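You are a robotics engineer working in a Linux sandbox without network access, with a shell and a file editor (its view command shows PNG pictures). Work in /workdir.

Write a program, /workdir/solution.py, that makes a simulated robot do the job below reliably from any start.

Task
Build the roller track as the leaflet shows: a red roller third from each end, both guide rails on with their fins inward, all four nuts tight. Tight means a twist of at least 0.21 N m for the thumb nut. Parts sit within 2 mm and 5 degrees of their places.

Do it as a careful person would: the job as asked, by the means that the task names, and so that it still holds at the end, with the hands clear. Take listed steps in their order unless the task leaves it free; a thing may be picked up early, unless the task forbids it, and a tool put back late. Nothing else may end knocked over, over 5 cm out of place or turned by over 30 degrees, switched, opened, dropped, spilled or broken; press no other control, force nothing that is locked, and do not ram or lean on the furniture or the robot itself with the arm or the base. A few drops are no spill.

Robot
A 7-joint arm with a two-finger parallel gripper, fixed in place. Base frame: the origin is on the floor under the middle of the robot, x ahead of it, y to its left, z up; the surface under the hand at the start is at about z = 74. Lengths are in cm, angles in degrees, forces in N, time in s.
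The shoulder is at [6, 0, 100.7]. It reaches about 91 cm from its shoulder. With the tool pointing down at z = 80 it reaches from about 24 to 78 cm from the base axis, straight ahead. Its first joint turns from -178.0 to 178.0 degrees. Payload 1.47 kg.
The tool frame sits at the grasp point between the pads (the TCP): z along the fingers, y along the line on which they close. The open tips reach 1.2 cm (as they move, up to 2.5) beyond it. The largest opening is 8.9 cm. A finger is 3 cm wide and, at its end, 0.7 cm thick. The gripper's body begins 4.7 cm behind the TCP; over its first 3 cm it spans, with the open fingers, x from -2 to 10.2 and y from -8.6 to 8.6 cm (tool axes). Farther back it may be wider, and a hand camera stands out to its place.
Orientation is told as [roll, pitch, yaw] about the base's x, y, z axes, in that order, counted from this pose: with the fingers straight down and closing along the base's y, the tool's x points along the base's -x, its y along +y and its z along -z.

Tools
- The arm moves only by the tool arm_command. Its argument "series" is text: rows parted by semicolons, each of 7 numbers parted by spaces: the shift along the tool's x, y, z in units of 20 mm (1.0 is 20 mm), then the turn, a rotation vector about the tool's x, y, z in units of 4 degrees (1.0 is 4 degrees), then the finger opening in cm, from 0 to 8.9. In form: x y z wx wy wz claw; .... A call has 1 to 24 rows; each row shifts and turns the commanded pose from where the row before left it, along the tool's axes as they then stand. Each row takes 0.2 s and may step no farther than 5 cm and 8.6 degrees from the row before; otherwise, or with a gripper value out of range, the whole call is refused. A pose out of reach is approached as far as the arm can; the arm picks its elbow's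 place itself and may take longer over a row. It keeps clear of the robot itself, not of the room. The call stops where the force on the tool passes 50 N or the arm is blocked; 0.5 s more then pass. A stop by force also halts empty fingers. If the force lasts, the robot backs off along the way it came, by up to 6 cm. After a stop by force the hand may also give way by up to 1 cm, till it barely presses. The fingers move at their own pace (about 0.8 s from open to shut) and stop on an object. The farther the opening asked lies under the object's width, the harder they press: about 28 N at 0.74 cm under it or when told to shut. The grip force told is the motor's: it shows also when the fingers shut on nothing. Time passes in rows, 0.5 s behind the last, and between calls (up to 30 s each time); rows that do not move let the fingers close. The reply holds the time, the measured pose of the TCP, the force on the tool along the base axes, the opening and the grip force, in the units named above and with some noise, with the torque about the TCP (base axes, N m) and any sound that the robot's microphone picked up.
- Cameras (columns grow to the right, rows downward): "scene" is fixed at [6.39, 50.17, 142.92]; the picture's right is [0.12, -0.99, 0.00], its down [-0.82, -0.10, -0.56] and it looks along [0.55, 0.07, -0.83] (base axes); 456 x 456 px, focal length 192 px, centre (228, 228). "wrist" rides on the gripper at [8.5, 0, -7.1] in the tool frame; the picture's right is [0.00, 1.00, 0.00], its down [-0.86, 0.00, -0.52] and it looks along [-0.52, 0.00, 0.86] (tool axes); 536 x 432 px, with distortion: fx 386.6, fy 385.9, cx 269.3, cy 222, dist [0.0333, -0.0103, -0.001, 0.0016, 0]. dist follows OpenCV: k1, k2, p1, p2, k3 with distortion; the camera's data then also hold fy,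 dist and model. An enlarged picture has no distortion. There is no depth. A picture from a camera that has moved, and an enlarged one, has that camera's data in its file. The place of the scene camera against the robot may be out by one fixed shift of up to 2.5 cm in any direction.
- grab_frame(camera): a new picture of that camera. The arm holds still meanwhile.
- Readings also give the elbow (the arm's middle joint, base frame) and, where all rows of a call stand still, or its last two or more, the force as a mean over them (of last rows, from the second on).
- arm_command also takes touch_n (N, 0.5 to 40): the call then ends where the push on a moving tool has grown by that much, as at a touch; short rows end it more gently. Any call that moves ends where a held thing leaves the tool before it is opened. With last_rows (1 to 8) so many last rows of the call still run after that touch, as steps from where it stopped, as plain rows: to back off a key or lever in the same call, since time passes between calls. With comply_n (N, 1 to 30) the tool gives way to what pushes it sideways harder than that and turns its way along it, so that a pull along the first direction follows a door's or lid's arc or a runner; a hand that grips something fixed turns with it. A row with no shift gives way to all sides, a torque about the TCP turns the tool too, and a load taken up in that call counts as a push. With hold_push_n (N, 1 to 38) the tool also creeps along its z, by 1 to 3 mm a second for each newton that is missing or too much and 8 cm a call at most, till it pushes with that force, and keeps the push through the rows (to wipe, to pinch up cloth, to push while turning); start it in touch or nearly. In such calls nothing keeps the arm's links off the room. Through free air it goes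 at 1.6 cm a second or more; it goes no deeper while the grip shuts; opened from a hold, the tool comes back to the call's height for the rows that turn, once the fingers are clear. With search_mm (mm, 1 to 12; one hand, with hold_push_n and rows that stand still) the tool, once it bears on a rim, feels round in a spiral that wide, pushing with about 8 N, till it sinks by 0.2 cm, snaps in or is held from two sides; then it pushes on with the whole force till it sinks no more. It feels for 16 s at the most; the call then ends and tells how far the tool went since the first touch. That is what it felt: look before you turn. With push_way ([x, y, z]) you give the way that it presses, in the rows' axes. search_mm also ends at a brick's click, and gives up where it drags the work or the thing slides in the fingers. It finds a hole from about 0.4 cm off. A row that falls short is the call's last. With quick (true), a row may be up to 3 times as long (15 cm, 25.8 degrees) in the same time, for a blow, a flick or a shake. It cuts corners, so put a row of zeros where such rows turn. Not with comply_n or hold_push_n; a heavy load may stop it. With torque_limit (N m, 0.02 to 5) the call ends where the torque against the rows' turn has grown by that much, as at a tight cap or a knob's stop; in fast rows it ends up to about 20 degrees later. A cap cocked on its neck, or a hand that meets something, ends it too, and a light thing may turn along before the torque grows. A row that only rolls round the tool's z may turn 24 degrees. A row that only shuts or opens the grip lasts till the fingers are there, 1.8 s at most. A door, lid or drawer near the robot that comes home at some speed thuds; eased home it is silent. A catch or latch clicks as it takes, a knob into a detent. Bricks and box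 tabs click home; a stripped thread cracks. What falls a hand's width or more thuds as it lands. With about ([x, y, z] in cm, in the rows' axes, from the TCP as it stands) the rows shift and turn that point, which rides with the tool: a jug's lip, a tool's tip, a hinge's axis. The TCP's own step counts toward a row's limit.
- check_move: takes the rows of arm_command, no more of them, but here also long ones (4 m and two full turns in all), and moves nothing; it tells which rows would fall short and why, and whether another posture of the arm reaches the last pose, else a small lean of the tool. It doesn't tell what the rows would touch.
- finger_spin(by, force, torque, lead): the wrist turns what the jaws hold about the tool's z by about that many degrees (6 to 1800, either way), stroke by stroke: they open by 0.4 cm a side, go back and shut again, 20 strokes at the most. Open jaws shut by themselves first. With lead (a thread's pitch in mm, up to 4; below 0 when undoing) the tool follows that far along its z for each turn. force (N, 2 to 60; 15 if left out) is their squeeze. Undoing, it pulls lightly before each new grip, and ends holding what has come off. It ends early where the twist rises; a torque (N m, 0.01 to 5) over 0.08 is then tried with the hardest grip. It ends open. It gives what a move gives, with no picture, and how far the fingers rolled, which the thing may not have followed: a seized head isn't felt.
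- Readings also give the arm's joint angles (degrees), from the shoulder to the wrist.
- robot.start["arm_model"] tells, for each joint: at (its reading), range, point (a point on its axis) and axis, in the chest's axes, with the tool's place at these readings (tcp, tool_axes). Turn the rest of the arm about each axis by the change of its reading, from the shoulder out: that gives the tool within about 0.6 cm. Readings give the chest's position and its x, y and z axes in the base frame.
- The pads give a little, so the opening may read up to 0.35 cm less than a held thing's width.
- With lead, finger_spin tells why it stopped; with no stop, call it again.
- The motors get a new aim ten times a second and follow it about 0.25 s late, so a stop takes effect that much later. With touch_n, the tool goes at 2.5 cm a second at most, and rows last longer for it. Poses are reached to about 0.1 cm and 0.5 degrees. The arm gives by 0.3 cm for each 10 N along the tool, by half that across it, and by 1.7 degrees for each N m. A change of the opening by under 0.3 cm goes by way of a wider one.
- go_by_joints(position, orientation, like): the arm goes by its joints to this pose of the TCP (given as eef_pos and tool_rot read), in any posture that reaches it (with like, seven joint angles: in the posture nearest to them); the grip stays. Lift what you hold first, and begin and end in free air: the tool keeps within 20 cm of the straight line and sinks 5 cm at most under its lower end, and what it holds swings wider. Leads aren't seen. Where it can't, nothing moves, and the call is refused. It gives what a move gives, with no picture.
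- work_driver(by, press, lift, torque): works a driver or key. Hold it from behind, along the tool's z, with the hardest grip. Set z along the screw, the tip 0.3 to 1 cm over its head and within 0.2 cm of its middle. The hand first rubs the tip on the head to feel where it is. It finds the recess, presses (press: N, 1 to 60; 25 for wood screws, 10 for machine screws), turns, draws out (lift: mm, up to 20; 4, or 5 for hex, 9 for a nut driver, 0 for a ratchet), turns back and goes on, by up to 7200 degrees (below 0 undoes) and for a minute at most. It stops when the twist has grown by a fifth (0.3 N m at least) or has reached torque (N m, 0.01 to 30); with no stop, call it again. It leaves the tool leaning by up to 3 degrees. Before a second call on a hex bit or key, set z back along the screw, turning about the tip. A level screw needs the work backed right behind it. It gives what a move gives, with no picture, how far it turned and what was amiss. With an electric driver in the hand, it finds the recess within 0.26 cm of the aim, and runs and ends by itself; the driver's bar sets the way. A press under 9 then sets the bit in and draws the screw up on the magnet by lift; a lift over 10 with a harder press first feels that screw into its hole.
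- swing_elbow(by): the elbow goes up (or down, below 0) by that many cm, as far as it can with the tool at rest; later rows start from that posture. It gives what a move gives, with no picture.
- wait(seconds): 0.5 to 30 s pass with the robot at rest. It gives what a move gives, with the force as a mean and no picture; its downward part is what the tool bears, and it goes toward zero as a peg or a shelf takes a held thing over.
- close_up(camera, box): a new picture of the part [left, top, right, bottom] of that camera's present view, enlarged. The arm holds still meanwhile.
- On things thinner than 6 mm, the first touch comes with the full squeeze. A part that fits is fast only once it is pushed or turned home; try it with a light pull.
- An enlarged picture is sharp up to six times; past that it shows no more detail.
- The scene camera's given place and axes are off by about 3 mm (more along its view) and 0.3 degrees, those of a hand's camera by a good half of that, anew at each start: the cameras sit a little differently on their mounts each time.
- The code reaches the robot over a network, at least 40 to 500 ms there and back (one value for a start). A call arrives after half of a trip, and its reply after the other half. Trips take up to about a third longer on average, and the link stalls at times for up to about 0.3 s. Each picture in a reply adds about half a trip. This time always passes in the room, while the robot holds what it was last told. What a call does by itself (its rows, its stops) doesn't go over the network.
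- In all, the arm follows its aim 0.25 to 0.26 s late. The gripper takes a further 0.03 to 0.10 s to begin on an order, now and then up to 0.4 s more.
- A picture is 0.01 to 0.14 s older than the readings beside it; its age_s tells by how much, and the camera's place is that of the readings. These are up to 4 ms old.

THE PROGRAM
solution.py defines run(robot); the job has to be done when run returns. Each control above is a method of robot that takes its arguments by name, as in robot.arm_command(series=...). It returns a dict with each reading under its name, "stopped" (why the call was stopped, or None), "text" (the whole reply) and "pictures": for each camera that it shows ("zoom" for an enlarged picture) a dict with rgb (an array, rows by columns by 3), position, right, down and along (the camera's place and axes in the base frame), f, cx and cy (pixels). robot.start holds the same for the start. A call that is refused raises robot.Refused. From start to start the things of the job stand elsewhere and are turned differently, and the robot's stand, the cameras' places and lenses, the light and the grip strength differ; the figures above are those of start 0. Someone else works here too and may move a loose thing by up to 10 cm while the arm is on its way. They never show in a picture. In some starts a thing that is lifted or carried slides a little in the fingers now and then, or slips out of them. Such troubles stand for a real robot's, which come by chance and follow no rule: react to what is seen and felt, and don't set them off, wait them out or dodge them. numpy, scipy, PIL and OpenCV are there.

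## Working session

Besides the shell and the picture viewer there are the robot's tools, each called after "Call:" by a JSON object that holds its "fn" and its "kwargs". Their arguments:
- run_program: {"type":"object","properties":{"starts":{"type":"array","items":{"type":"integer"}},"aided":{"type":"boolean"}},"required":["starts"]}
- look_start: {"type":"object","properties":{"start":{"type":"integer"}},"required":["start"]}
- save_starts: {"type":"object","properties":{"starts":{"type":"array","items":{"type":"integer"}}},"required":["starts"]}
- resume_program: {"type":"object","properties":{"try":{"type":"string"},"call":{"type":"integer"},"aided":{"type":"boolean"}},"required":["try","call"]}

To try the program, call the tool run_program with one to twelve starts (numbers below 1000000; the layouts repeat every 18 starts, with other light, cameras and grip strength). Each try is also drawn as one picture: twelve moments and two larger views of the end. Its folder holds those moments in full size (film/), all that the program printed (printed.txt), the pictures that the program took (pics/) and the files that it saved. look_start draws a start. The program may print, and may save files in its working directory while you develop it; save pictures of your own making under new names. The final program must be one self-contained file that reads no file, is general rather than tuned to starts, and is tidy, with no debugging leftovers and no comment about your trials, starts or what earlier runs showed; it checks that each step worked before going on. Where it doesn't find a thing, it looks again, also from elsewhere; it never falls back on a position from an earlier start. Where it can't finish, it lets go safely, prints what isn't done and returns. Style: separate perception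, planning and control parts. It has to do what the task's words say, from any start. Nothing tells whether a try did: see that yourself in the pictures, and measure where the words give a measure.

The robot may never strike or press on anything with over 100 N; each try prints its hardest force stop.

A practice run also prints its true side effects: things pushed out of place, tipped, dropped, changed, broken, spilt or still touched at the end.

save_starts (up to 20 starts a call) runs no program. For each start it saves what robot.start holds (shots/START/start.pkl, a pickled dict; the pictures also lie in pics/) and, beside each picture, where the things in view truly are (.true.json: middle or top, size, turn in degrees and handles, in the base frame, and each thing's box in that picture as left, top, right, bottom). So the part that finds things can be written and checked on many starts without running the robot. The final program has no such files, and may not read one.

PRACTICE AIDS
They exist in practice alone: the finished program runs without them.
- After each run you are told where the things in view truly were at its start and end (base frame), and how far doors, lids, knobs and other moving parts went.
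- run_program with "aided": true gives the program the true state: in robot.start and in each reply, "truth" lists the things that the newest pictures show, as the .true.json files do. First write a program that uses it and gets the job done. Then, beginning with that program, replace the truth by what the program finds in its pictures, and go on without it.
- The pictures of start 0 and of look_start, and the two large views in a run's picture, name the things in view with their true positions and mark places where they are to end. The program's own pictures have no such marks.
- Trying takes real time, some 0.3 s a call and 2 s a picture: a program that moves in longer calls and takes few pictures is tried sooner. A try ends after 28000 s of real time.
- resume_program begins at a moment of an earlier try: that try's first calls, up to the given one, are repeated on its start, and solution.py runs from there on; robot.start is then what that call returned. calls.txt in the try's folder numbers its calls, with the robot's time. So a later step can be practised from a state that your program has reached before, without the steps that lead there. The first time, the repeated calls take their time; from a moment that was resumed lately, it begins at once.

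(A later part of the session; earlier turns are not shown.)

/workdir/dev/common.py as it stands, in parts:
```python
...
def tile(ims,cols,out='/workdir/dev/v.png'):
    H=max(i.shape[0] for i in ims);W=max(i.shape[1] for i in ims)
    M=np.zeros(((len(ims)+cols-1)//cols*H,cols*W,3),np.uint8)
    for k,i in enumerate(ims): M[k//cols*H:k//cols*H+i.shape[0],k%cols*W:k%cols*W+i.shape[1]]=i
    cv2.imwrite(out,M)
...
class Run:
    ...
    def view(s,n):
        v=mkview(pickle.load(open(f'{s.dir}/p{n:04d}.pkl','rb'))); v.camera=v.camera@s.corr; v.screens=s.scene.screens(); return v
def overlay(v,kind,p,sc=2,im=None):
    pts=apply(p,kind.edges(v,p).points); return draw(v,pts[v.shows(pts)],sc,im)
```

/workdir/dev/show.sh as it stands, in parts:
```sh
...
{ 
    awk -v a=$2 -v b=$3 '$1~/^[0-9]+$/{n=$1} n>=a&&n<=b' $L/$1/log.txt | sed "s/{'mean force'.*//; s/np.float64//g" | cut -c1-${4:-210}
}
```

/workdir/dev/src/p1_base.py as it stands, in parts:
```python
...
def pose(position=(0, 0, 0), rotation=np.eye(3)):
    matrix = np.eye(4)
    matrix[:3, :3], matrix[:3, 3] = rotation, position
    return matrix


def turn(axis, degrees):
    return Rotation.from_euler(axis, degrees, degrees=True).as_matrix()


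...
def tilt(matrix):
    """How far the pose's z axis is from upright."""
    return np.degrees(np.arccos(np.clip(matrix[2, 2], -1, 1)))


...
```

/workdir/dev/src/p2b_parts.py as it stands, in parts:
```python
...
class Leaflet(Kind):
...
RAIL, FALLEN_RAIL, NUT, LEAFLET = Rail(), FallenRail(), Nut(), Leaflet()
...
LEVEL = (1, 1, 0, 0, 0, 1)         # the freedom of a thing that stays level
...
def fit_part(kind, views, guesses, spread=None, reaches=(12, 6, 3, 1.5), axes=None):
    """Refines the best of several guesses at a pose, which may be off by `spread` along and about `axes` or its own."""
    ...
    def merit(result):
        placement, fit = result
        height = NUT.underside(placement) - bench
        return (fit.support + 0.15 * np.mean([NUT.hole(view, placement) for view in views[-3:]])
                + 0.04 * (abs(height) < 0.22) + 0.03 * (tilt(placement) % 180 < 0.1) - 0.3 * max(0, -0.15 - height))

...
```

```bash
cd /workdir/runs/025_start101; grep -n "=====\|SETBACK\|finger" log.txt | grep -v "# ===== .*roller" | cut -c1-420 | head -60
```

```text
303:# ===== near guide rail 0
314:# SETBACK the fingers met something on the way down
316:# ===== near guide rail 1
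349:# ===== far guide rail 0
385:# ===== near left nut 0
410:274 finger 1 {'by': 1800, 'torque': 0.3, 'lead': 1.0} t 669.0 [33.91, 40.27, 81.34] [0.0, 0.4, 44.7] F [0.5, 0.2, 0.1] T [-0.03, 0.0, -0.01] g 4.18 0.0 J [95, 22, -41, 122, 21, 43, 175]  {'mean force': [0.11, 0.22, -0.04], 'fingers rolled': 1090.0, 'strokes': 7}
412:276 finger 1 {'by': 1800, 'torque': 0.3, 'lead': 1.0} t 730.2 [34.01, 40.32, 81.21] [0.4, 0.2, 44.0] F [0.5, 0.5, 0.3] T [-0.01, -0.02, 0.04] g 4.18 0.0 J [94, 22, -40, 122, 22, 43, 175]  {'mean force': [-0.03, -0.04, 0.03], 'fingers rolled': 900.0, 'strokes': 6}
414:278 finger 1 {'by': 1800, 'torque': 0.3, 'lead': 1.0} t 765.0 [33.94, 40.33, 81.2] [-0.1, 0.0, -113.8] F [0.5, 0.6, -0.2] T [0.01, 0.01, -0.02] g 4.15 0.0 J [56, 17, -1, 123, 1, 40, -11] the twist at the wrist rose to the torque asked for {'mean force': [-0.03, -0.01, 0.1], 'fingers rolled': 208.0, 'strokes': 4}
423:# ===== near right nut 0
445:299 finger 1 {'by': 1800, 'torque': 0.3, 'lead': 1.0} t 864.5 [54.44, 19.81, 81.29] [0.2, 0.2, 11.7] F [-0.1, -0.5, 0.2] T [-0.02, 0.0, -0.03] g 4.19 0.0 J [56, 27, -36, 114, 22, 46, 175]  {'mean force': [0.07, -0.17, -0.05], 'fingers rolled': 1090.0, 'strokes': 7}
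447:301 finger 1 {'by': 1800, 'torque': 0.3, 'lead': 1.0} t 925.5 [54.45, 19.82, 81.05] [0.1, 0.5, 11.1] F [0.1, 0.4, 0.1] T [0.0, -0.05, 0.0] g 4.19 0.1 J [56, 28, -37, 114, 23, 46, 175]  {'mean force': [-0.12, -0.13, -0.01], 'fingers rolled': 900.0, 'strokes': 6}
449:303 finger 1 {'by': 1800, 'torque': 0.3, 'lead': 1.0} t 952.5 [54.45, 19.82, 81.06] [-0.2, 0.2, 38.9] F [-0.2, 0.4, 0.3] T [-0.01, 0.0, 0.01] g 4.24 0.0 J [51, 26, -30, 115, 18, 44, 151] it turns too hard, or the strokes slip, at about 0.28 N m {'mean force': [0.05, -0.06, 0.12], 'fingers rolled': 140.0, 'strokes': 3}
450:# SETBACK the nut did not get tight: it turns too hard, or the strokes slip, at about 0.28 N m
452:# ===== near right nut 1
475:# SETBACK the part slipped out of the fingers
478:# ===== near right nut 2
500:# SETBACK the part slipped out of the fingers
503:# ===== near right nut 3
528:# SETBACK the part slipped out of the fingers
531:# ===== near right nut 4
555:# SETBACK the part slipped out of the fingers
558:# ===== near right nut 5
582:# SETBACK the part slipped out of the fingers
585:# ===== near right nut 6
609:# SETBACK the part slipped out of the fingers
612:# ===== near right nut 7
635:# SETBACK the part slipped out of the fingers
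```

```bash
cd /workdir/runs; grep -h " finger " 025_start*/log.txt | sed -E "s/.*'torque': ([0-9.]+).*J \[[^]]*\] /\1 /" | sed -E "s/'fingers rolled': -?[0-9.]+/R/" | cut -c1-200 | sort | uniq -c | sort -rn | head -30
```

```text
      1 0.3 the twist at the wrist rose to the torque asked for {'mean force': [0.43, -0.25, -0.04], R, 'strokes': 4}
      1 0.3 the twist at the wrist rose to the torque asked for {'mean force': [0.34, 0.2, -0.1], R, 'strokes': 4}
      1 0.3 the twist at the wrist rose to the torque asked for {'mean force': [0.28, 0.2, 0.09], R, 'strokes': 4}
      1 0.3 the twist at the wrist rose to the torque asked for {'mean force': [0.27, -0.2, -0.11], R, 'strokes': 4}
      1 0.3 the twist at the wrist rose to the torque asked for {'mean force': [0.18, 0.06, 0.14], R, 'strokes': 4}
      1 0.3 the twist at the wrist rose to the torque asked for {'mean force': [0.18, -0.08, -0.14], R, 'strokes': 4}
      1 0.3 the twist at the wrist rose to the torque asked for {'mean force': [0.16, 0.2, -0.04], R, 'strokes': 4}
      1 0.3 the twist at the wrist rose to the torque asked for {'mean force': [0.13, 0.02, 0.05], R, 'strokes': 4}
      1 0.3 the twist at the wrist rose to the torque asked for {'mean force': [0.11, 0.26, -0.01], R, 'strokes': 5}
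      1 0.3 the twist at the wrist rose to the torque asked for {'mean force': [0.09, -0.07, -0.04], R, 'strokes': 4}
      1 0.3 the twist at the wrist rose to the torque asked for {'mean force': [0.07, -0.06, 0.05], R, 'strokes': 4}
      1 0.3 the twist at the wrist rose to the torque asked for {'mean force': [0.06, 0.27, -0.19], R, 'strokes': 4}
      1 0.3 the twist at the wrist rose to the torque asked for {'mean force': [0.05, 0.09, 0.09], R, 'strokes': 4}
      1 0.3 the twist at the wrist rose to the torque asked for {'mean force': [0.04, 0.12, -0.02], R, 'strokes': 4}
      1 0.3 the twist at the wrist rose to the torque asked for {'mean force': [0.04, 0.11, -0.01], R, 'strokes': 4}
      1 0.3 the twist at the wrist rose to the torque asked for {'mean force': [0.04, 0.02, -0.11], R, 'strokes': 4}
      1 0.3 the twist at the wrist rose to the torque asked for {'mean force': [0.03, 0.01, -0.26], R, 'strokes': 5}
      1 0.3 the twist at the wrist rose to the torque asked for {'mean force': [0.02, 0.34, -0.13], R, 'strokes': 4}
      1 0.3 the twist at the wrist rose to the torque asked for {'mean force': [-0.3, 0.19, -0.14], R, 'strokes': 4}
      1 0.3 the twist at the wrist rose to the torque asked for {'mean force': [-0.2, 0.18, -0.06], R, 'strokes': 4}
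      1 0.3 the twist at the wrist rose to the torque asked for {'mean force': [-0.19, 0.04, -0.2], R, 'strokes': 4}
      1 0.3 the twist at the wrist rose to the torque asked for {'mean force': [-0.18, 0.08, 0.02], R, 'strokes': 4}
      1 0.3 the twist at the wrist rose to the torque asked for {'mean force': [-0.17, -0.1, 0.07], R, 'strokes': 4}
      1 0.3 the twist at the wrist rose to the torque asked for {'mean force': [-0.14, 0.11, 0.08], R, 'strokes': 4}
      1 0.3 the twist at the wrist rose to the torque asked for {'mean force': [-0.12, 0.15, -0.26], R, 'strokes': 4}
      1 0.3 the twist at the wrist rose to the torque asked for {'mean force': [-0.09, 0.11, -0.03], R, 'strokes': 4}
      1 0.3 the twist at the wrist rose to the torque asked for {'mean force': [-0.09, 0.08, 0.2], R, 'strokes': 4}
      1 0.3 the twist at the wrist rose to the torque asked for {'mean force': [-0.05, 0.03, 0.14], R, 'strokes': 4}
      1 0.3 the twist at the wrist rose to the torque asked for {'mean force': [-0.03, -0.01, 0.1], R, 'strokes': 4}
      1 0.3 it turns too hard, or the strokes slip, at about 0.28 N m {'mean force': [0.05, -0.06, 0.12], R, 'strokes': 3}
```

```bash
cd /workdir/runs/025_start101; sed -n 445,503p log.txt | sed 's/np.float64//g' | cut -c1-260
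```

```text
299 finger 1 {'by': 1800, 'torque': 0.3, 'lead': 1.0} t 864.5 [54.44, 19.81, 81.29] [0.2, 0.2, 11.7] F [-0.1, -0.5, 0.2] T [-0.02, 0.0, -0.03] g 4.19 0.0 J [56, 27, -36, 114, 22, 46, 175]  {'mean force': [0.07, -0.17, -0.05], 'fingers rolled': 1090.0, 'strokes
300 arm_co 1  t 865.5 [54.52, 19.83, 81.28] [0.2, 0.2, 11.7] F [-0.1, 0.4, 0.2] T [0.02, 0.01, -0.06] g 4.19 0.1 J [56, 27, -36, 114, 22, 46, 175]  
301 finger 1 {'by': 1800, 'torque': 0.3, 'lead': 1.0} t 925.5 [54.45, 19.82, 81.05] [0.1, 0.5, 11.1] F [0.1, 0.4, 0.1] T [0.0, -0.05, 0.0] g 4.19 0.1 J [56, 28, -37, 114, 23, 46, 175]  {'mean force': [-0.12, -0.13, -0.01], 'fingers rolled': 900.0, 'strokes': 6
302 arm_co 1  t 926.5 [54.44, 19.81, 81.04] [0.1, 0.0, 11.1] F [0.4, -0.3, -0.5] T [0.0, -0.01, 0.03] g 4.19 0.0 J [56, 27, -37, 115, 23, 45, 175]  
303 finger 1 {'by': 1800, 'torque': 0.3, 'lead': 1.0} t 952.5 [54.45, 19.82, 81.06] [-0.2, 0.2, 38.9] F [-0.2, 0.4, 0.3] T [-0.01, 0.0, 0.01] g 4.24 0.0 J [51, 26, -30, 115, 18, 44, 151] it turns too hard, or the strokes slip, at about 0.28 N m {'mean force': 
# SETBACK the nut did not get tight: it turns too hard, or the strokes slip, at about 0.28 N m
304 arm_co 4  t 954.1 [54.3, 19.79, 86.98] [-0.2, 0.2, 38.9] F [0.3, -0.2, 0.5] T [-0.01, 0.0, 0.05] g 4.24 0.2 J [53, 19, -33, 113, 13, 52, 154]  
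# ===== near right nut 1
305 arm_co 24  t 960.3 [53.04, 19.19, 93.19] [0.1, 21.9, -157.5] F [-0.7, -0.3, 0.2] T [0.0, -0.03, 0.01] g 8.88 0.2 J [40, -3, -18, 134, -2, 26, 1]  
306 arm_co 2  t 961.5 [53.05, 19.21, 93.2] [0.1, 21.9, -157.6] F [-0.7, -0.4, -0.3] T [0.01, 0.03, -0.03] g 8.88 0.1 J [40, -3, -18, 134, -2, 26, 1]  {'mean force': [-0.18, 0.09, 0.04]}
307 grab_frame {'camera': 'wrist'} 
308 arm_co 5  t 964.7 [53.06, 19.23, 92.71] [0.1, 21.9, -157.6] F [0.6, 0.2, -0.9] T [-0.03, -0.01, 0.01] g 8.88 0.1 J [40, -2, -18, 135, -2, 26, 1]  {'mean force': [0.36, -0.38, -0.2]}
309 grab_frame {'camera': 'wrist'} 
# hint [54.433, 19.79, 77.673] 1.0 [([54.4, 19.8, 77.7], 1.0)]
310 arm_co 14  t 969.9 [54.36, 19.8, 86.43] [-0.1, 0.3, 132.5] F [-0.7, 0.2, -0.8] T [0.0, -0.04, -0.03] g 8.88 0.1 J [44, 18, -23, 114, 8, 50, 64]  {'mean force': [-0.07, 0.3, -0.02]}
311 grab_frame {'camera': 'wrist'} 
# refit [54.5, 19.828, 80.047] nut [(180, (4.57), (0.97), (1.03)), (0, (4.12), (0.91), (0.94))]
312 arm_co 6  t 972.7 [54.66, 19.68, 85.95] [-0.1, 0.3, 122.4] F [0.7, -0.4, -0.4] T [0.0, 0.0, 0.0] g 8.88 0.1 J [44, 19, -24, 113, 10, 50, 73]  {'mean force': [0.09, -0.08, -0.01]}
313 grab_frame {'camera': 'wrist'} 
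314 arm_co 24  t 978.8 [54.21, 20.08, 86.03] [0.1, -0.3, -77.7] F [0.8, 0.6, -0.2] T [-0.01, 0.01, 0.01] g 8.88 0.0 J [21, 17, 2, 114, -1, 49, -79]  {'mean force': [0.32, -0.09, 0.17]}
315 arm_co 1  t 979.9 [54.2, 20.08, 86.01] [0.1, -0.3, -77.7] F [0.3, -0.4, -0.1] T [0.0, 0.01, -0.01] g 8.88 0.0 J [21, 17, 2, 114, -1, 49, -79]  {'mean force': [0.09, 0.2, 0.29]}
316 grab_frame {'camera': 'wrist'} 
# refit [54.499, 19.836, 80.02] nut [(180, (4.55), (0.92), (1.03)), (0, (4.1), (0.89), (1.0)), (177, (4.49), (0.91), (0.99)), (2, (4.07), (0.9), (0.97))]
# grasp [54.551, 18.508, 81.329] tw 71.378 lean 60.0 3.9 25.794 -20
317 arm_co 12  t 985.5 [54.58, 18.44, 87.36] [-0.3, 60.0, -87.9] F [0.1, -0.6, -0.2] T [-0.03, 0.03, 0.01] g 3.92 0.1 J [-8, 23, 8, 117, 66, 67, -136]  {'mean force': [0.15, 0.26, -0.13]}
318 arm_co 3 {'touch_n': 10} t 988.1 [54.62, 18.48, 83.31] [-0.3, 60.0, -88.0] F [-0.7, -0.7, -0.3] T [0.0, 0.0, 0.0] g 3.92 0.0 J [-7, 28, 8, 117, 67, 64, -140]  
319 arm_co 2  t 989.3 [54.62, 18.48, 83.32] [-0.3, 60.0, -87.9] F [0.6, 0.3, 0.3] T [0.04, -0.04, 0.02] g 3.92 0.1 J [-7, 28, 8, 117, 67, 64, -140]  
320 arm_co 5 {'touch_n': 4} t 991.2 [54.5, 18.49, 81.37] [-0.4, 60.0, -88.0] F [-0.2, -0.7, 0.0] T [-0.02, 0.01, -0.03] g 3.92 0.1 J [-7, 31, 8, 116, 68, 63, -142]  
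321 arm_co 1  t 992.6 [54.5, 18.48, 81.39] [-0.3, 60.0, -87.9] F [0.5, -0.1, -0.3] T [-0.04, 0.01, 0.13] g 2.77 25.6 J [-7, 31, 8, 116, 68, 63, -142]  {'mean force': [0.1, -0.06, -0.13]}
322 arm_co 24  t 994.6 [54.69, 18.23, 83.85] [-0.2, 59.7, -87.9] F [0.4, 0.5, 0.5] T [0.01, -0.03, -0.05] g 0.0 20.0 J [-8, 27, 8, 117, 66, 65, -139] stopped in row 4: the held thing left the tool; the commanded pose is now the measured one 
# SETBACK the part slipped out of the fingers
323 arm_co 1  t 995.9 [54.69, 18.25, 83.84] [-0.2, 59.7, -87.9] F [0.0, 0.3, -0.5] T [-0.01, 0.01, -0.01] g 0.6 0.1 J [-8, 27, 8, 117, 66, 65, -139]  {'mean force': [0.11, -0.02, 0.12]}
324 arm_co 4  t 997.4 [54.6, 18.22, 89.81] [-0.2, 59.7, -87.9] F [0.0, 0.6, 0.9] T [-0.01, 0.01, 0.01] g 0.6 0.1 J [-8, 20, 8, 118, 64, 68, -133]  
# ===== near right nut 2
325 arm_co 14  t 1001.9 [53.25, 19.47, 93.09] [-0.1, 22.0, -157.9] F [-0.4, 0.0, 0.0] T [0.0, 0.01, 0.01] g 8.86 0.2 J [2, -2, 20, 134, 2, 26, -1]  {'mean force': [-0.06, -0.13, 0.12]}
326 grab_frame {'camera': 'wrist'} 
327 arm_co 5  t 1005.2 [53.15, 19.43, 92.61] [-0.1, 22.0, -157.9] F [-0.9, -0.4, 0.2] T [-0.01, -0.03, 0.0] g 8.86 0.0 J [2, -2, 20, 135, 1, 25, -1]  {'mean force': [-0.05, 0.13, -0.22]}
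328 grab_frame {'camera': 'wrist'} 
# hint [54.435, 19.818, 77.673] 1.0 [([54.4, 19.8, 77.7], 1.0)]
329 arm_co 14  t 1010.3 [54.45, 19.78, 86.39] [-0.2, 0.2, 132.1] F [-0.8, 0.0, 0.3] T [-0.02, -0.01, 0.0] g 8.86 0.0 J [8, 17, 16, 113, -6, 50, 74]  {'mean force': [-0.02, 0.13, -0.01]}
330 grab_frame {'camera': 'wrist'} 
# refit [54.509, 19.826, 80.066] nut [(180, (4.59), (0.95), (1.0)), (0, (4.14), (0.92), (0.95))]
331 arm_co 6  t 1013.0 [54.6, 19.67, 85.9] [-0.2, 0.2, 122.3] F [0.7, 0.2, 0.7] T [-0.02, 0.0, -0.01] g 8.86 0.0 J [9, 18, 14, 113, -6, 49, 84]  {'mean force': [0.34, 0.0, 0.17]}
332 grab_frame {'camera': 'wrist'} 
333 arm_co 24  t 1019.2 [54.31, 20.09, 86.02] [0.3, 0.1, -77.7] F [0.3, -0.5, -0.2] T [-0.01, 0.0, 0.01] g 8.86 0.0 J [-16, 22, 42, 113, -19, 51, -66]  {'mean force': [0.02, 0.03, 0.11]}
334 arm_co 1  t 1020.2 [54.32, 20.09, 86.02] [0.3, 0.1, -77.7] F [0.0, 0.0, 0.6] T [-0.05, 0.02, 0.0] g 8.86 0.0 J [-16, 22, 42, 113, -19, 51, -66]  {'mean force': [-0.09, -0.31, 0.03]}
335 grab_frame {'camera': 'wrist'} 
# refit [54.498, 19.84, 80.012] nut [(180, (4.54), (0.92), (1.04)), (0, (4.09), (0.89), (1.0)), (177, (4.48), (0.9), (0.99)), (2, (4.07), (0.89), (0.96))]
# grasp [54.55, 18.511, 81.322] tw 71.378 lean 60.0 3.9 25.814 -20
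336 arm_co 12  t 1025.6 [54.48, 18.54, 87.25] [0.3, 59.9, -87.6] F [0.4, 0.4, 0.7] T [-0.03, -0.04, -0.01] g 3.86 0.2 J [-60, 47, 68, 122, 26, 41, -112]  {'mean force': [0.03, -0.1, 0.32]}
337 arm_co 3 {'touch_n': 10} t 1028.2 [54.45, 18.45, 83.25] [0.3, 59.9, -87.6] F [0.8, -0.8, 0.0] T [-0.04, -0.01, 0.02] g 3.86 0.0 J [-57, 52, 64, 122, 24, 38, -115]  
338 arm_co 2  t 1029.5 [54.56, 18.49, 83.38] [0.3, 59.9, -87.6] F [0.1, 0.4, 0.3] T [0.01, 0.02, 0.01] g 3.86 0.1 J [-57, 52, 64, 122, 24, 38, -115]  
339 arm_co 6 {'touch_n': 4} t 1031.5 [54.67, 18.45, 81.3] [0.3, 59.9, -87.6] F [-0.8, -0.4, -0.6] T [0.0, 0.04, 0.03] g 3.86 0.0 J [-55, 54, 62, 121, 23, 37, -116]  
340 arm_co 1  t 1032.8 [54.53, 18.43, 81.33] [0.0, 59.9, -87.3] F [-3.5, -0.4, 0.1] T [-0.02, -0.14, 0.01] g 2.75 25.7 J [-55, 54, 62, 121, 23, 37, -116]  {'mean force': [-1.8, -1.22, 0.77]}
341 arm_co 24  t 1034.6 [54.61, 18.69, 83.57] [0.7, 59.9, -87.1] F [0.3, -0.8, -0.3] T [-0.01, 0.06, 0.01] g 0.0 20.8 J [-57, 52, 64, 122, 24, 38, -115] stopped in row 4: the held thing left the tool; the commanded pose is now the measured one 
# SETBACK the part slipped out of the fingers
342 arm_co 1  t 1035.8 [54.6, 18.68, 83.58] [0.8, 59.9, -87.1] F [-0.1, -0.1, -0.8] T [-0.03, 0.01, 0.02] g 0.61 0.1 J [-57, 52, 64, 122, 24, 38, -115]  {'mean force': [-0.08, -0.01, -0.04]}
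343 arm_co 4  t 1037.4 [54.58, 18.65, 89.51] [0.8, 59.8, -87.1] F [-0.3, 0.5, -0.2] T [0.03, -0.01, -0.02] g 0.61 0.1 J [-62, 46, 71, 122, 26, 42, -110]  
# ===== near right nut 3
```

```bash
cd /workdir/dev; sed -n 300,390p src/p2b_parts.py
```

```text
    """Tells which way up a nut lies by its outline, its hole and its height; a slant takes more than two views."""
    middle, flat = apply(part.pose, NUT_HEAD), [np.eye(3), turn("y", 180)]
    results = [fit_part(NUT, views, [NUT.centred(middle, rotation)], (1, 1, 1, 0, 0, 0)) for rotation in flat]
    if len(views) > 2:
        results += [fit_part(NUT, views, [NUT.centred(middle, rotation)]) for rotation in flat + NUT.upsets]

    def merit(result):
        placement, fit = result
        height = NUT.underside(placement) - bench
        return (fit.support + 0.15 * np.mean([NUT.hole(view, placement) for view in views[-3:]])
                + 0.04 * (abs(height) < 0.22) + 0.03 * (tilt(placement) % 180 < 0.1) - 0.3 * max(0, -0.15 - height))

    placement, fit = max(results, key=merit)
    REC.note('refit', placement[:3, 3], 'nut', [(round(tilt(p)), round(NUT.underside(p) - bench, 2), round(f.support, 2), round(merit((p, f)), 2)) for p, f in sorted(results, key=merit)[::-1][:4]])  #DEV
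    steady = 90 * round(tilt(placement) / 90)
    if abs(tilt(placement) - steady) > 12:
        return placement, False
    middle, rotation = apply(placement, NUT_HEAD), turn("z", heading(placement[:3, 2]) * (steady == 90)) @ turn("y", steady)
    on_bench = abs(NUT.underside(NUT.centred(middle, rotation)) - bench) < 0.25
    level = NUT.resting(np.r_[middle[:2], bench], rotation) if on_bench else NUT.centred(middle, rotation)
    placement = fit_part(NUT, views, [level], (1, 1, not on_bench, 0, 0, 8 * (steady == 90)), (6, 3, 1.5))[0]
    return placement, on_bench and steady == 0 and fit.support > 0.8


def still_there(part, view):
    return fit_part(part.kind, [view], [part.pose], np.multiply(part.kind.spread, 0.05), (3, 1.5))[1].support > 0.6


def squared_up(kind, held):
    """A part's pose in the tool's axes once the fingers have closed on it, given the one before."""
    way = held[1, :3] * kind.pinched
    way /= np.linalg.norm(way)
    pivot = apply(inverse(held), PADS[:3, 3])
    pivot -= way * (way @ (pivot - kind.core))
    rotation = Rotation.from_rotvec(np.cross(held[:3, :3] @ way, (0, 1, 0))).as_matrix() @ held[:3, :3]
    return pose(PADS[:3, 3] - rotation @ pivot, rotation)


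def fit_held(kind, view, held):
    """Where the view shows a part in the tool's axes, given where it was; None if it is not there."""
    pads, reaches = view.tool @ PADS, (20, 10, 5, 2, 1.5)

    def guesses(pitches):
        return [pads @ pose((x, 0, 0), turn("y", pitch)) @ inverse(PADS) @ held
                for x, pitch in product((0, -0.7, 0.7), pitches)]

    placement, fit = fit_part(kind, [view], guesses([0]), np.multiply(kind.play, LEVEL), reaches, pads)
    REC.note('held', kind.name, (inverse(view.tool) @ placement)[:3, 3], 'was', held[:3, 3], 'sup', fit.support)  #DEV
    if kind is not NUT:
        slid, better = fit_part(kind, [view], guesses([0, -8, 8]), kind.play, reaches, pads)
        REC.note('   free', (inverse(view.tool) @ slid)[:3, 3], 'rot', rotation_vector((inverse(view.tool) @ slid)[:3, :3] @ held[:3, :3].T), 'sup', better.support, 'dev', deviation(kind, slid, placement))  #DEV
        if deviation(kind, slid, placement) > 0.45 or fit.support < better.support - 0.2:
            placement, fit = slid, better
    return squared_up(kind, inverse(view.tool) @ placement) if fit.support > 0.55 else None


def seen_in_place(place, views):
    """Whether the views show the right part at the place; they tell its height less well than the rest."""
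    kind = place.kind
    placement, fit = fit_part(kind, views, [place.pose], np.multiply(kind.spread, 0.2), (6, 3, 1.5))
    off = np.abs(apply(placement, kind.ends) - apply(place.pose, kind.ends)).max(axis=0)
    REC.note('check', place.name, len(views), 'sup', fit.support, 'off', off, kind.coloured(views[-1], placement))  #DEV
    return fit.support > 0.5 and np.all(off < (0.35, 0.35, 0.75)) and kind.coloured(views[-1], placement)


def share_shown(kind, view, placement):
    return view.shows(apply(placement, kind.edges(view, placement).points)).mean()


def sharpness(kind, view, placement):
    """The share of the outline in view that stands out strongly, as a shadow's does not."""
    points, *_, shown = find_edges(view, kind.image(view), kind.edges(view, placement), placement, view.camera, 2.5,
                                   0.7 * kind.contrast, kind.alike)
    return len(points) / max(shown, 1)


def overlap(view, a, b):
    """The share of the pixels of two parts that they have in common."""
    first, second = (view.mask([apply(part.pose, solid) for solid in part.kind.solids], 0) for part in (a, b))
    return np.sum(first & second) / max(1, np.sum(first | second))


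def deviation(kind, a, b):
    """How far apart two poses put a part, at the most; a roller may be either way round."""
    ends, others = apply(a, kind.ends), apply(b, kind.ends)
    ways = (others, others[::-1]) if kind in ROLLERS else (others,)
    return min(np.linalg.norm(ends - way, axis=1).max() for way in ways)


def find_leaflet(views, frame):
    """The pose of the leaflet that stands behind the frame, if the first view shows its foot."""
```

```bash
cd /workdir/runs; for d in 0*_start*; do [ -f $d/log.txt ] && echo "$d $(grep -oE " g 1\.[0-9]+ [0-9.]+" $d/log.txt | awk '$3>15{print $3}' | sort -n | awk '{a[NR]=$1}END{print a[int((NR+1)/2)]}')"; done | awk '{split($1,a,"start"); g[a[2]]=$2} END{for(k in g) print g[k], k}' | sort -n | tr '\n' ';'; echo; grep -h " finger " 0*_start*/log.txt | sed -E "s/.*'torque': ([0-9.]+).*J \[[^]]*\] /\1 /; s/\{.*//" | sort | uniq -c
```

```text
 3; 5; 7; 8; 12;23.9 20;24.0 103;24.8 17;24.9 107;25.9 101;25.9 31;25.9 39;26.0 15;27.0 25;27.8 0;27.8 104;27.8 106;27.8 21;27.9 1;27.9 100;27.9 102;27.9 105;27.9 51;27.9 6;27.9 9;28.0 2;28.0 33; 49;
      4 0.25 the twist at the wrist rose to the torque asked for 
    114 0.3  
      1 0.3 it turns too hard, or the strokes slip, at about 0.28 N m 
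      1 0.3 the grip shut on nothing 
     46 0.3 the twist at the wrist rose to the torque asked for 
     19 0.32  
      1 0.32 the force on the tool passed its limit at 50 N (the readings are from after the stop); the 
      3 0.32 the grip shut on nothing 
      6 0.32 the jaws are shut, and hold nothing 
      4 0.32 the twist at the wrist rose to the torque asked for 
      4 0.45  
      4 0.7  
```

```bash
cd /workdir/runs; for s in 101 102 103; do echo == $s; awk '/===== near guide rail 0/{p=1} /===== near left nut 0/{p=0} p' 025_start$s/log.txt | grep -E "^#|grab_frame|touch_n': 4" | sed 's/np.float64//g' | cut -c1-230 | grep -v "held\|free\|miss\|check"; done
```

```text
== 101
# ===== near guide rail 0
202 grab_frame {'camera': 'wrist'} 
# hint [56.694, 53.302, 74.073] 0.836 [([56.6, 53.3, 74.1], 0.99)]
204 grab_frame {'camera': 'wrist'} 
# refit [56.616, 53.204, 74.102] tilt 2.045 dev 0.092 sup 0.986
# grasp [62.921, 48.247, 77.575] tw -82.825 lean 12.0 2.2 2.423 None
207 arm_co 6 {'touch_n': 4} t 465.9 [63.08, 48.26, 78.49] [-12.0, 0.0, 137.3] F [-0.2, -0.6, -0.4] T [0.0, -0.02, 0.02] g 2.24 0.0 J [42, 62, -4, 56, 7, 51, 79] stopped in row 6: the force on the tool changed by as much as was ask
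# SETBACK the fingers met something on the way down
# ===== near guide rail 1
210 grab_frame {'camera': 'wrist'} 
212 grab_frame {'camera': 'wrist'} 
# hint [56.634, 53.228, 74.073] 0.991 [([61.5, 50.3, 74.1], 0.98)]
214 grab_frame {'camera': 'wrist'} 
# hint [61.53, 50.341, 74.073] 0.978 [([61.4, 50.3, 74.1], 0.99), ([62.7, 40.1, 74.1], 0.92)]
216 grab_frame {'camera': 'wrist'} 
# refit [61.467, 50.317, 74.183] tilt 1.111 dev 0.114 sup 0.986
# grasp [67.572, 45.14, 77.719] tw -79.051 lean 18.0 2.4 3.386 None
219 arm_co 6 {'touch_n': 4} t 501.2 [67.52, 45.07, 77.6] [-17.9, 0.0, 137.2] F [0.4, 0.1, -0.5] T [0.0, 0.02, 0.02] g 2.4 0.0 J [39, 62, -7, 59, 14, 42, 71]  
222 grab_frame {'camera': 'wrist'} 
225 arm_co 15 {'touch_n': 4} t 516.0 [50.72, 25.18, 81.33] [0.0, -0.1, 135.1] F [0.6, -0.6, -0.4] T [0.14, 0.12, 0.02] g 0.69 26.0 J [44, 21, -15, 118, 8, 42, 69] stopped in row 14: the force on the tool changed by as much as was 
# height 0.295 [[-14.476, -0.045, 0.436], [14.52, 1.505, 0.154]]
229 grab_frame {'camera': 'wrist'} 
231 grab_frame {'camera': 'wrist'} 
# ===== far guide rail 0
233 grab_frame {'camera': 'wrist'} 
# hint [62.669, 40.11, 74.073] 0.917 [([62.7, 40.2, 74.1], 0.99)]
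235 grab_frame {'camera': 'wrist'} 
# refit [62.672, 40.27, 74.172] tilt 2.682 dev 0.113 sup 0.991
# grasp [56.085, 44.945, 77.273] tw 94.62 lean 0.0 1.9 0.553 None
238 arm_co 5 {'touch_n': 4} t 543.7 [56.1, 44.87, 77.25] [-0.2, -0.6, -43.6] F [0.8, 0.1, -0.5] T [0.02, 0.03, -0.01] g 1.88 0.0 J [39, 54, 4, 69, -5, 58, -92]  
241 grab_frame {'camera': 'wrist'} 
244 arm_co 15 {'touch_n': 4} t 555.8 [48.17, 45.22, 80.9] [0.0, -1.0, -45.0] F [-0.3, 0.1, -1.2] T [0.12, 0.1, 0.03] g 0.66 25.8 J [42, 39, 6, 89, -6, 53, -84] stopped in row 15: the force on the tool changed by as much as was ask
# height 0.116 [[-14.549, 0.039, 0.217], [14.45, 1.538, 0.014]]
248 grab_frame {'camera': 'wrist'} 
250 grab_frame {'camera': 'wrist'} 
252 grab_frame {'camera': 'wrist'} 
254 grab_frame {'camera': 'wrist'} 
256 grab_frame {'camera': 'wrist'} 
== 102
# ===== near guide rail 0
205 grab_frame {'camera': 'wrist'} 
# hint [53.078, 50.24, 74.031] 0.829 [([53.7, 38.9, 74.0], 0.82), ([53.0, 50.2, 74.0], 0.99)]
207 grab_frame {'camera': 'wrist'} 
# refit [53.102, 50.187, 74.484] tilt 3.698 dev 0.715 sup 0.976
209 grab_frame {'camera': 'wrist'} 
212 grab_frame {'camera': 'wrist'} 
# refit [53.08, 50.174, 74.274] tilt 3.577 dev 0.397 sup 0.973
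# grasp [48.175, 56.54, 77.662] tw 80.755 lean 3.577 1.9 0.403 None
216 arm_co 5 {'touch_n': 4} t 426.5 [48.26, 56.53, 77.63] [3.7, 0.3, -45.9] F [-0.2, -0.1, -0.1] T [0.01, -0.01, -0.01] g 1.88 0.1 J [38, 62, 29, 60, -30, 61, -68]  
# SETBACK the fingers did not close on the part
# ===== near guide rail 1
221 grab_frame {'camera': 'wrist'} 
223 grab_frame {'camera': 'wrist'} 
# hint [53.08, 50.174, 74.274] 0.994 [([59.0, 51.3, 74.0], 0.97), ([53.7, 38.9, 74.0], 0.81)]
225 grab_frame {'camera': 'wrist'} 
# hint [59.008, 51.264, 74.031] 0.974 [([58.9, 51.2, 74.0], 0.98), ([48.1, 43.1, 77.1], 0.5)]
227 grab_frame {'camera': 'wrist'} 
# refit [58.886, 51.246, 74.036] tilt 2.336 dev 0.138 sup 0.969
# grasp [53.972, 57.59, 77.533] tw 81.936 lean 12.0 2.2 2.414 None
231 arm_co 6 {'touch_n': 4} t 466.9 [54.0, 57.6, 77.44] [11.8, -0.1, -47.8] F [0.3, 1.2, 0.4] T [-0.04, -0.01, 0.02] g 2.16 0.2 J [34, 69, 36, 52, -42, 57, -66]  
235 grab_frame {'camera': 'wrist'} 
239 arm_co 15 {'touch_n': 4} t 482.0 [35.9, 32.89, 81.05] [0.3, -0.2, -44.9] F [-0.7, -0.5, 0.9] T [0.1, 0.2, 0.06] g 0.66 28.6 J [-12, 20, 60, 133, -27, 40, -67] stopped in row 14: the force on the tool changed by as much as was 
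# height 0.18 [[-14.479, 0.025, 0.174], [14.52, 1.54, 0.193]]
243 grab_frame {'camera': 'wrist'} 
245 grab_frame {'camera': 'wrist'} 
# ===== far guide rail 0
249 grab_frame {'camera': 'wrist'} 
# hint [48.066, 43.131, 77.14] 0.497 [([53.8, 38.9, 74.0], 0.99)]
251 grab_frame {'camera': 'wrist'} 
# hint [53.757, 38.905, 74.031] 0.99 [([53.7, 39.0, 74.0], 1.0), ([51.2, 40.0, 77.7], 0.5)]
# refit [53.968, 38.858, 74.201] tilt 4.518 dev 0.786 sup 0.883
253 grab_frame {'camera': 'wrist'} 
256 grab_frame {'camera': 'wrist'} 
# rolls [(3, (0.95), (31.1)), (3, (0.94), (30.7)), (3, (0.94), (30.7)), (94, (0.79), (23.6)), (168, (0.74), (21.7)), (168, (0.73), (21.4))]
# refit [53.778, 38.999, 74.212] tilt 2.877 dev 0.271 sup 0.948
# SETBACK there is no room for the fingers
# ===== far guide rail 1
258 grab_frame {'camera': 'wrist'} 
260 grab_frame {'camera': 'wrist'} 
# hint [51.243, 39.974, 77.677] 0.501 [([54.2, 38.7, 74.5], 0.99)]
262 grab_frame {'camera': 'wrist'} 
# hint [54.165, 38.739, 74.525] 0.987 [([53.9, 38.9, 74.2], 0.99)]
264 grab_frame {'camera': 'wrist'} 
# refit [53.795, 39.037, 74.462] tilt 1.639 dev 0.628 sup 0.969
266 grab_frame {'camera': 'wrist'} 
269 grab_frame {'camera': 'wrist'} 
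# refit [53.761, 39.022, 74.222] tilt 2.862 dev 0.293 sup 0.957
# grasp [59.332, 33.25, 77.476] tw -73.356 lean 12.0 1.6 4.237 None
273 arm_co 5 {'touch_n': 4} t 576.1 [59.38, 33.3, 77.46] [12.0, -0.1, 138.6] F [-0.3, -0.3, 0.4] T [0.0, 0.01, 0.03] g 1.65 0.0 J [39, 55, -10, 66, 5, 72, 72]  
276 grab_frame {'camera': 'wrist'} 
281 arm_co 16 {'touch_n': 4} t 589.0 [55.94, 30.38, 81.05] [-0.2, -0.1, 135.2] F [-0.4, -1.2, 0.8] T [0.16, 0.18, 0.0] g 0.65 27.8 J [40, 33, -10, 99, 7, 48, 71] stopped in row 16: the force on the tool changed by as much as was a
# height 0.297 [[-14.524, -0.013, 0.166], [14.472, 1.553, 0.424]]
285 grab_frame {'camera': 'wrist'} 
287 grab_frame {'camera': 'wrist'} 
289 grab_frame {'camera': 'wrist'} 
291 grab_frame {'camera': 'wrist'} 
293 grab_frame {'camera': 'wrist'} 
== 103
# ===== near guide rail 0
209 grab_frame {'camera': 'wrist'} 
# hint [57.769, 40.075, 74.0] 0.811 [([53.7, 35.8, 74.0], 0.91), ([57.7, 40.0, 74.0], 0.99)]
211 grab_frame {'camera': 'wrist'} 
# refit [57.677, 40.011, 74.332] tilt 2.53 dev 0.431 sup 0.98
213 grab_frame {'camera': 'wrist'} 
216 grab_frame {'camera': 'wrist'} 
# rolls [(170, (0.91), (37.4)), (178, (0.93), (37.2)), (178, (0.93), (37.1)), (166, (0.93), (37.0)), (170, (0.92), (36.3)), (169, (0.9), (35.6))]
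# refit [58.122, 40.347, 74.209] tilt 21.317 dev 0.82 sup 0.912
# grasp [52.205, 45.722, 78.041] tw 90.43 lean 9.319 2.2 2.505 None
220 arm_co 6 {'touch_n': 4} t 475.8 [52.22, 45.84, 79.03] [-8.9, 0.2, -44.7] F [0.6, 0.4, -0.1] T [-0.01, 0.02, -0.01] g 2.25 0.1 J [38, 57, 12, 60, -10, 73, -86] stopped in row 6: the force on the tool changed by as much as was a
# SETBACK the fingers met something on the way down
# ===== near guide rail 1
223 grab_frame {'camera': 'wrist'} 
225 grab_frame {'camera': 'wrist'} 
# hint [53.671, 35.754, 74.0] 0.905 [([57.5, 40.1, 74.3], 1.0), ([53.7, 35.8, 74.0], 0.99)]
227 grab_frame {'camera': 'wrist'} 
# refit [53.703, 35.893, 74.139] tilt 2.773 dev 0.16 sup 0.986
# grasp [58.534, 29.453, 77.2] tw -74.224 lean 0.0 1.9 0.34 None
230 arm_co 5 {'touch_n': 4} t 503.9 [58.38, 29.34, 77.35] [0.6, 0.0, 135.2] F [-0.5, 0.1, 0.0] T [0.0, 0.0, 0.0] g 1.83 0.1 J [26, 39, 4, 95, -3, 47, 76]  
233 grab_frame {'camera': 'wrist'} 
236 arm_co 15 {'touch_n': 4} t 515.4 [52.29, 26.84, 81.0] [-0.1, 0.5, 135.1] F [-0.8, -0.9, 1.5] T [-0.22, -0.17, -0.05] g 0.69 24.7 J [27, 24, 4, 113, -3, 43, 77] stopped in row 14: the force on the tool changed by as much as was
# height 0.359 [[-14.497, 0.054, 0.227], [14.5, 1.59, 0.488]]
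240 grab_frame {'camera': 'wrist'} 
242 grab_frame {'camera': 'wrist'} 
# ===== near guide rail 0
244 grab_frame {'camera': 'wrist'} 
# hint [57.548, 40.147, 74.276] 1.0 [([57.7, 40.0, 74.0], 0.99)]
246 grab_frame {'camera': 'wrist'} 
# refit [57.678, 40.036, 74.307] tilt 2.515 dev 0.401 sup 0.978
248 grab_frame {'camera': 'wrist'} 
251 grab_frame {'camera': 'wrist'} 
# rolls [(3, (0.95), (37.2)), (3, (0.95), (37.2)), (13, (0.94), (37.1)), (3, (0.94), (37.0)), (177, (0.93), (37.0)), (177, (0.93), (36.9))]
# refit [57.667, 40.028, 74.231] tilt 2.747 dev 0.353 sup 0.949
# grasp [64.211, 35.305, 77.517] tw -75.962 lean 2.747 1.9 0.356 None
256 arm_co 6 {'touch_n': 4} t 567.4 [64.22, 35.36, 77.44] [2.8, 0.8, 135.1] F [0.4, -0.8, 0.2] T [-0.05, 0.03, 0.03] g 1.88 0.0 J [35, 59, -6, 59, 4, 65, 75]  
259 grab_frame {'camera': 'wrist'} 
261 arm_co 14 {'touch_n': 4} t 580.2 [43.62, 18.14, 81.08] [0.2, 0.7, 135.1] F [-0.7, -0.8, 1.2] T [0.16, 0.17, 0.01] g 0.69 23.5 J [35, 6, -9, 139, 0, 35, 71] stopped in row 14: the force on the tool changed by as much as was ask
# height 0.182 [[-14.464, 0.012, 0.084], [14.534, 1.546, 0.275]]
265 grab_frame {'camera': 'wrist'} 
267 grab_frame {'camera': 'wrist'} 
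269 grab_frame {'camera': 'wrist'} 
271 grab_frame {'camera': 'wrist'} 
273 grab_frame {'camera': 'wrist'} 
```

```bash
cd /workdir/dev; sed -n 262,300p src/p2b_parts.py; cat common.py t_show.py
```

```text
        local = inverse(pivot) @ guess
        fit = fit_edges(views, images, kind.edges, lambda values, view: (pivot @ small_pose(values) @ local, view.camera),
                        spread, reaches, kind.contrast / 4, slack, kind.alike)
        return pivot @ small_pose(fit.values) @ local, fit

    return max(map(refine, guesses), key=lambda result: result[1].merit())


def refit(part, views, bench, guesses=()):
    """The part's pose by several views, and whether it lies plainly: level and upright, on the bench or in its rest.

    With more than two views, all the ways that it may lie are tried.
    """
    kind, guesses = part.kind, [part.pose, *guesses]
    if kind is NUT:
        return refit_nut(part, views, bench)
    placement, fit = fit_part(kind, views, guesses)
    if kind is RAIL and len(views) > 2 and fit.support < 0.95:
        placement, fit = refit_rail(placement, views)
    level = kind.centred(np.r_[apply(placement, kind.centre)[:2], bench + kind.rest_z + kind.centre[2]],
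                         turn("z", heading(placement[:3, 0])))
    REC.note('refit', placement[:3, 3], 'tilt', tilt(placement), 'dev', deviation(kind, level, placement), 'sup', fit.support)  #DEV
    if deviation(kind, level, placement) > 0.35 or fit.support < 0.7:
        return placement, False
    return fit_part(kind, views, [level], np.multiply(kind.spread, LEVEL), (6, 3, 1.5))[0], True


def refit_rail(placement, views):
    """Tries the rail rolled all the way round; as some outlines are much alike, upright poses are favoured."""
    middle, results = apply(placement, RAIL.centre), []
    for yaw, roll in product(RAIL.turns, range(0, 360, 30)):
        guess = RAIL.centred(middle, turn("xz", (roll, heading(placement[:3, 0]) + yaw)))
        results.append(fit_part(RAIL, views, [guess], (2, 2, 2, 10, 8, 3), (30, 15, 6, 3, 1.5)))
    REC.note('rolls', [(round(tilt(p)), round(f.support, 2), round(f.merit(), 1)) for p, f in sorted(results, key=lambda r: -r[1].merit())[:6]])  #DEV
    return max(results, key=lambda result: result[1].merit() * (1.1 if tilt(result[0]) < 30 else 1))


def refit_nut(part, views, bench):
    """Tells which way up a nut lies by its outline, its hole and its height; a slant takes more than two views."""
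import pickle,sys,glob,time,json
exec(''.join(open(f).read() for f in sorted(glob.glob('/workdir/dev/src/p*.py'))))
def mkview(s):
    r=s['read']; tool=pose(r['eef_pos'],Rotation.from_euler('xyz',r['tool_rot'],degrees=True).as_matrix()@HAND_DOWN)
    return View(s['pic'],camera_pose(s['pic']),tool,r['finger_gap'])
def survey(i): return [mkview(s) for s in pickle.load(open(f'/workdir/dev/survey/{i}.pkl','rb'))]
def truth(i):
    T={}
    for s in pickle.load(open(f'/workdir/dev/survey/{i}.pkl','rb')):
        for t in s['truth']: T[(t['name'],tuple(t['centre']))]=t
    return list(T.values())
def draw(view,pts,sc=1,im=None,col=(255,0,255),camera=None):
    if im is None: im=cv2.resize(np.uint8(view.rgb[:,:,::-1]),None,fx=sc,fy=sc,interpolation=cv2.INTER_CUBIC)
    for u,v in (view.project(pts,camera)+.5)*sc-.5:
        if 0<=u<im.shape[1]-1 and 0<=v<im.shape[0]-1: im[int(round(v)),int(round(u))]=col
    return im
def tile(ims,cols,out='/workdir/dev/v.png'):
    H=max(i.shape[0] for i in ims);W=max(i.shape[1] for i in ims)
    M=np.zeros(((len(ims)+cols-1)//cols*H,cols*W,3),np.uint8)
    for k,i in enumerate(ims): M[k//cols*H:k//cols*H+i.shape[0],k%cols*W:k%cols*W+i.shape[1]]=i
    cv2.imwrite(out,M)
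np.set_printoptions(suppress=True,linewidth=200)
def pics(run): return [pickle.load(open(f,'rb')) for f in sorted(glob.glob(f'/workdir/runs/{run}/p0*.pkl'))]
class _R:
    def note(s,*a):
        if getattr(s,'on',True): print('#',*[np.round(x,3).tolist() if isinstance(x,(np.ndarray,float)) else x for x in a])
REC=_R()
class Run:
    def __init__(s,run):
        s.dir=f'/workdir/runs/{run}'; s.frame,s.corr=pickle.load(open(s.dir+'/cal.pkl','rb')); s.scene=Scene(s.frame)
        have=[int(f[-8:-4]) for f in sorted(glob.glob(s.dir+'/p0*.pkl'))]; s.have=have
        s.scene.tint=bench_tint([s.view(n) for n in have[6:9]],s.frame)
    def view(s,n):
        v=mkview(pickle.load(open(f'{s.dir}/p{n:04d}.pkl','rb'))); v.camera=v.camera@s.corr; v.screens=s.scene.screens(); return v
def overlay(v,kind,p,sc=2,im=None):
    pts=apply(p,kind.edges(v,p).points); return draw(v,pts[v.shows(pts)],sc,im)
from common import *
run=sys.argv[1]; ns=eval(sys.argv[2]); sc=float(sys.argv[3]) if len(sys.argv)>3 else 1
ims=[]
for n in ns:
    s=pickle.load(open(f'../runs/{run}/p{n:04d}.pkl','rb'))
    im=cv2.resize(np.uint8(s['pic']['rgb'][:,:,::-1]),None,fx=sc,fy=sc,interpolation=cv2.INTER_CUBIC).copy()
    cv2.putText(im,str(n),(5,22),0,0.7,(0,0,255),2); ims.append(im)
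tile(ims,3 if sc<1.3 else 2)
```

```bash
cd /workdir/dev; cat > t26.py <<'EOF'
from common import *
R=Run('025_start103')
vs=[R.view(n) for n in (209,211,213,216)]
true=pose((57.8,40.3,74.0),turn('z',135))@pose((0,-0.3,0))
p,f=fit_part(RAIL,vs,[true]); print(p[:3,3],tilt(p),f)
p2,f2=fit_part(RAIL,vs,[true],np.multiply(RAIL.spread,LEVEL)); print(p2[:3,3],tilt(p2),f2,f2.merit(),f.merit())
tile([overlay(v,RAIL,p2,2) for v in vs],2)
EOF
python3 t26.py
```

```text
[58.20520688 40.43022507 74.0642511 ] 2.2481146584600307 Fit(values=array([-0.1944415 , -0.07860756,  0.0642511 ,  2.23679888, -0.22528166,  0.1100634 ]), found=np.int64(1257), support=np.float64(0.7866082603254068))
[58.20889409 40.45128494 74.00000174] 0.0 Fit(values=array([-0.18215718, -0.09610639,  0.00000174,  0.00000052, -0.00000003,  0.10290782]), found=np.int64(1134), support=np.float64(0.7078651685393258)) 23.837300430346342 27.88856328141858
```

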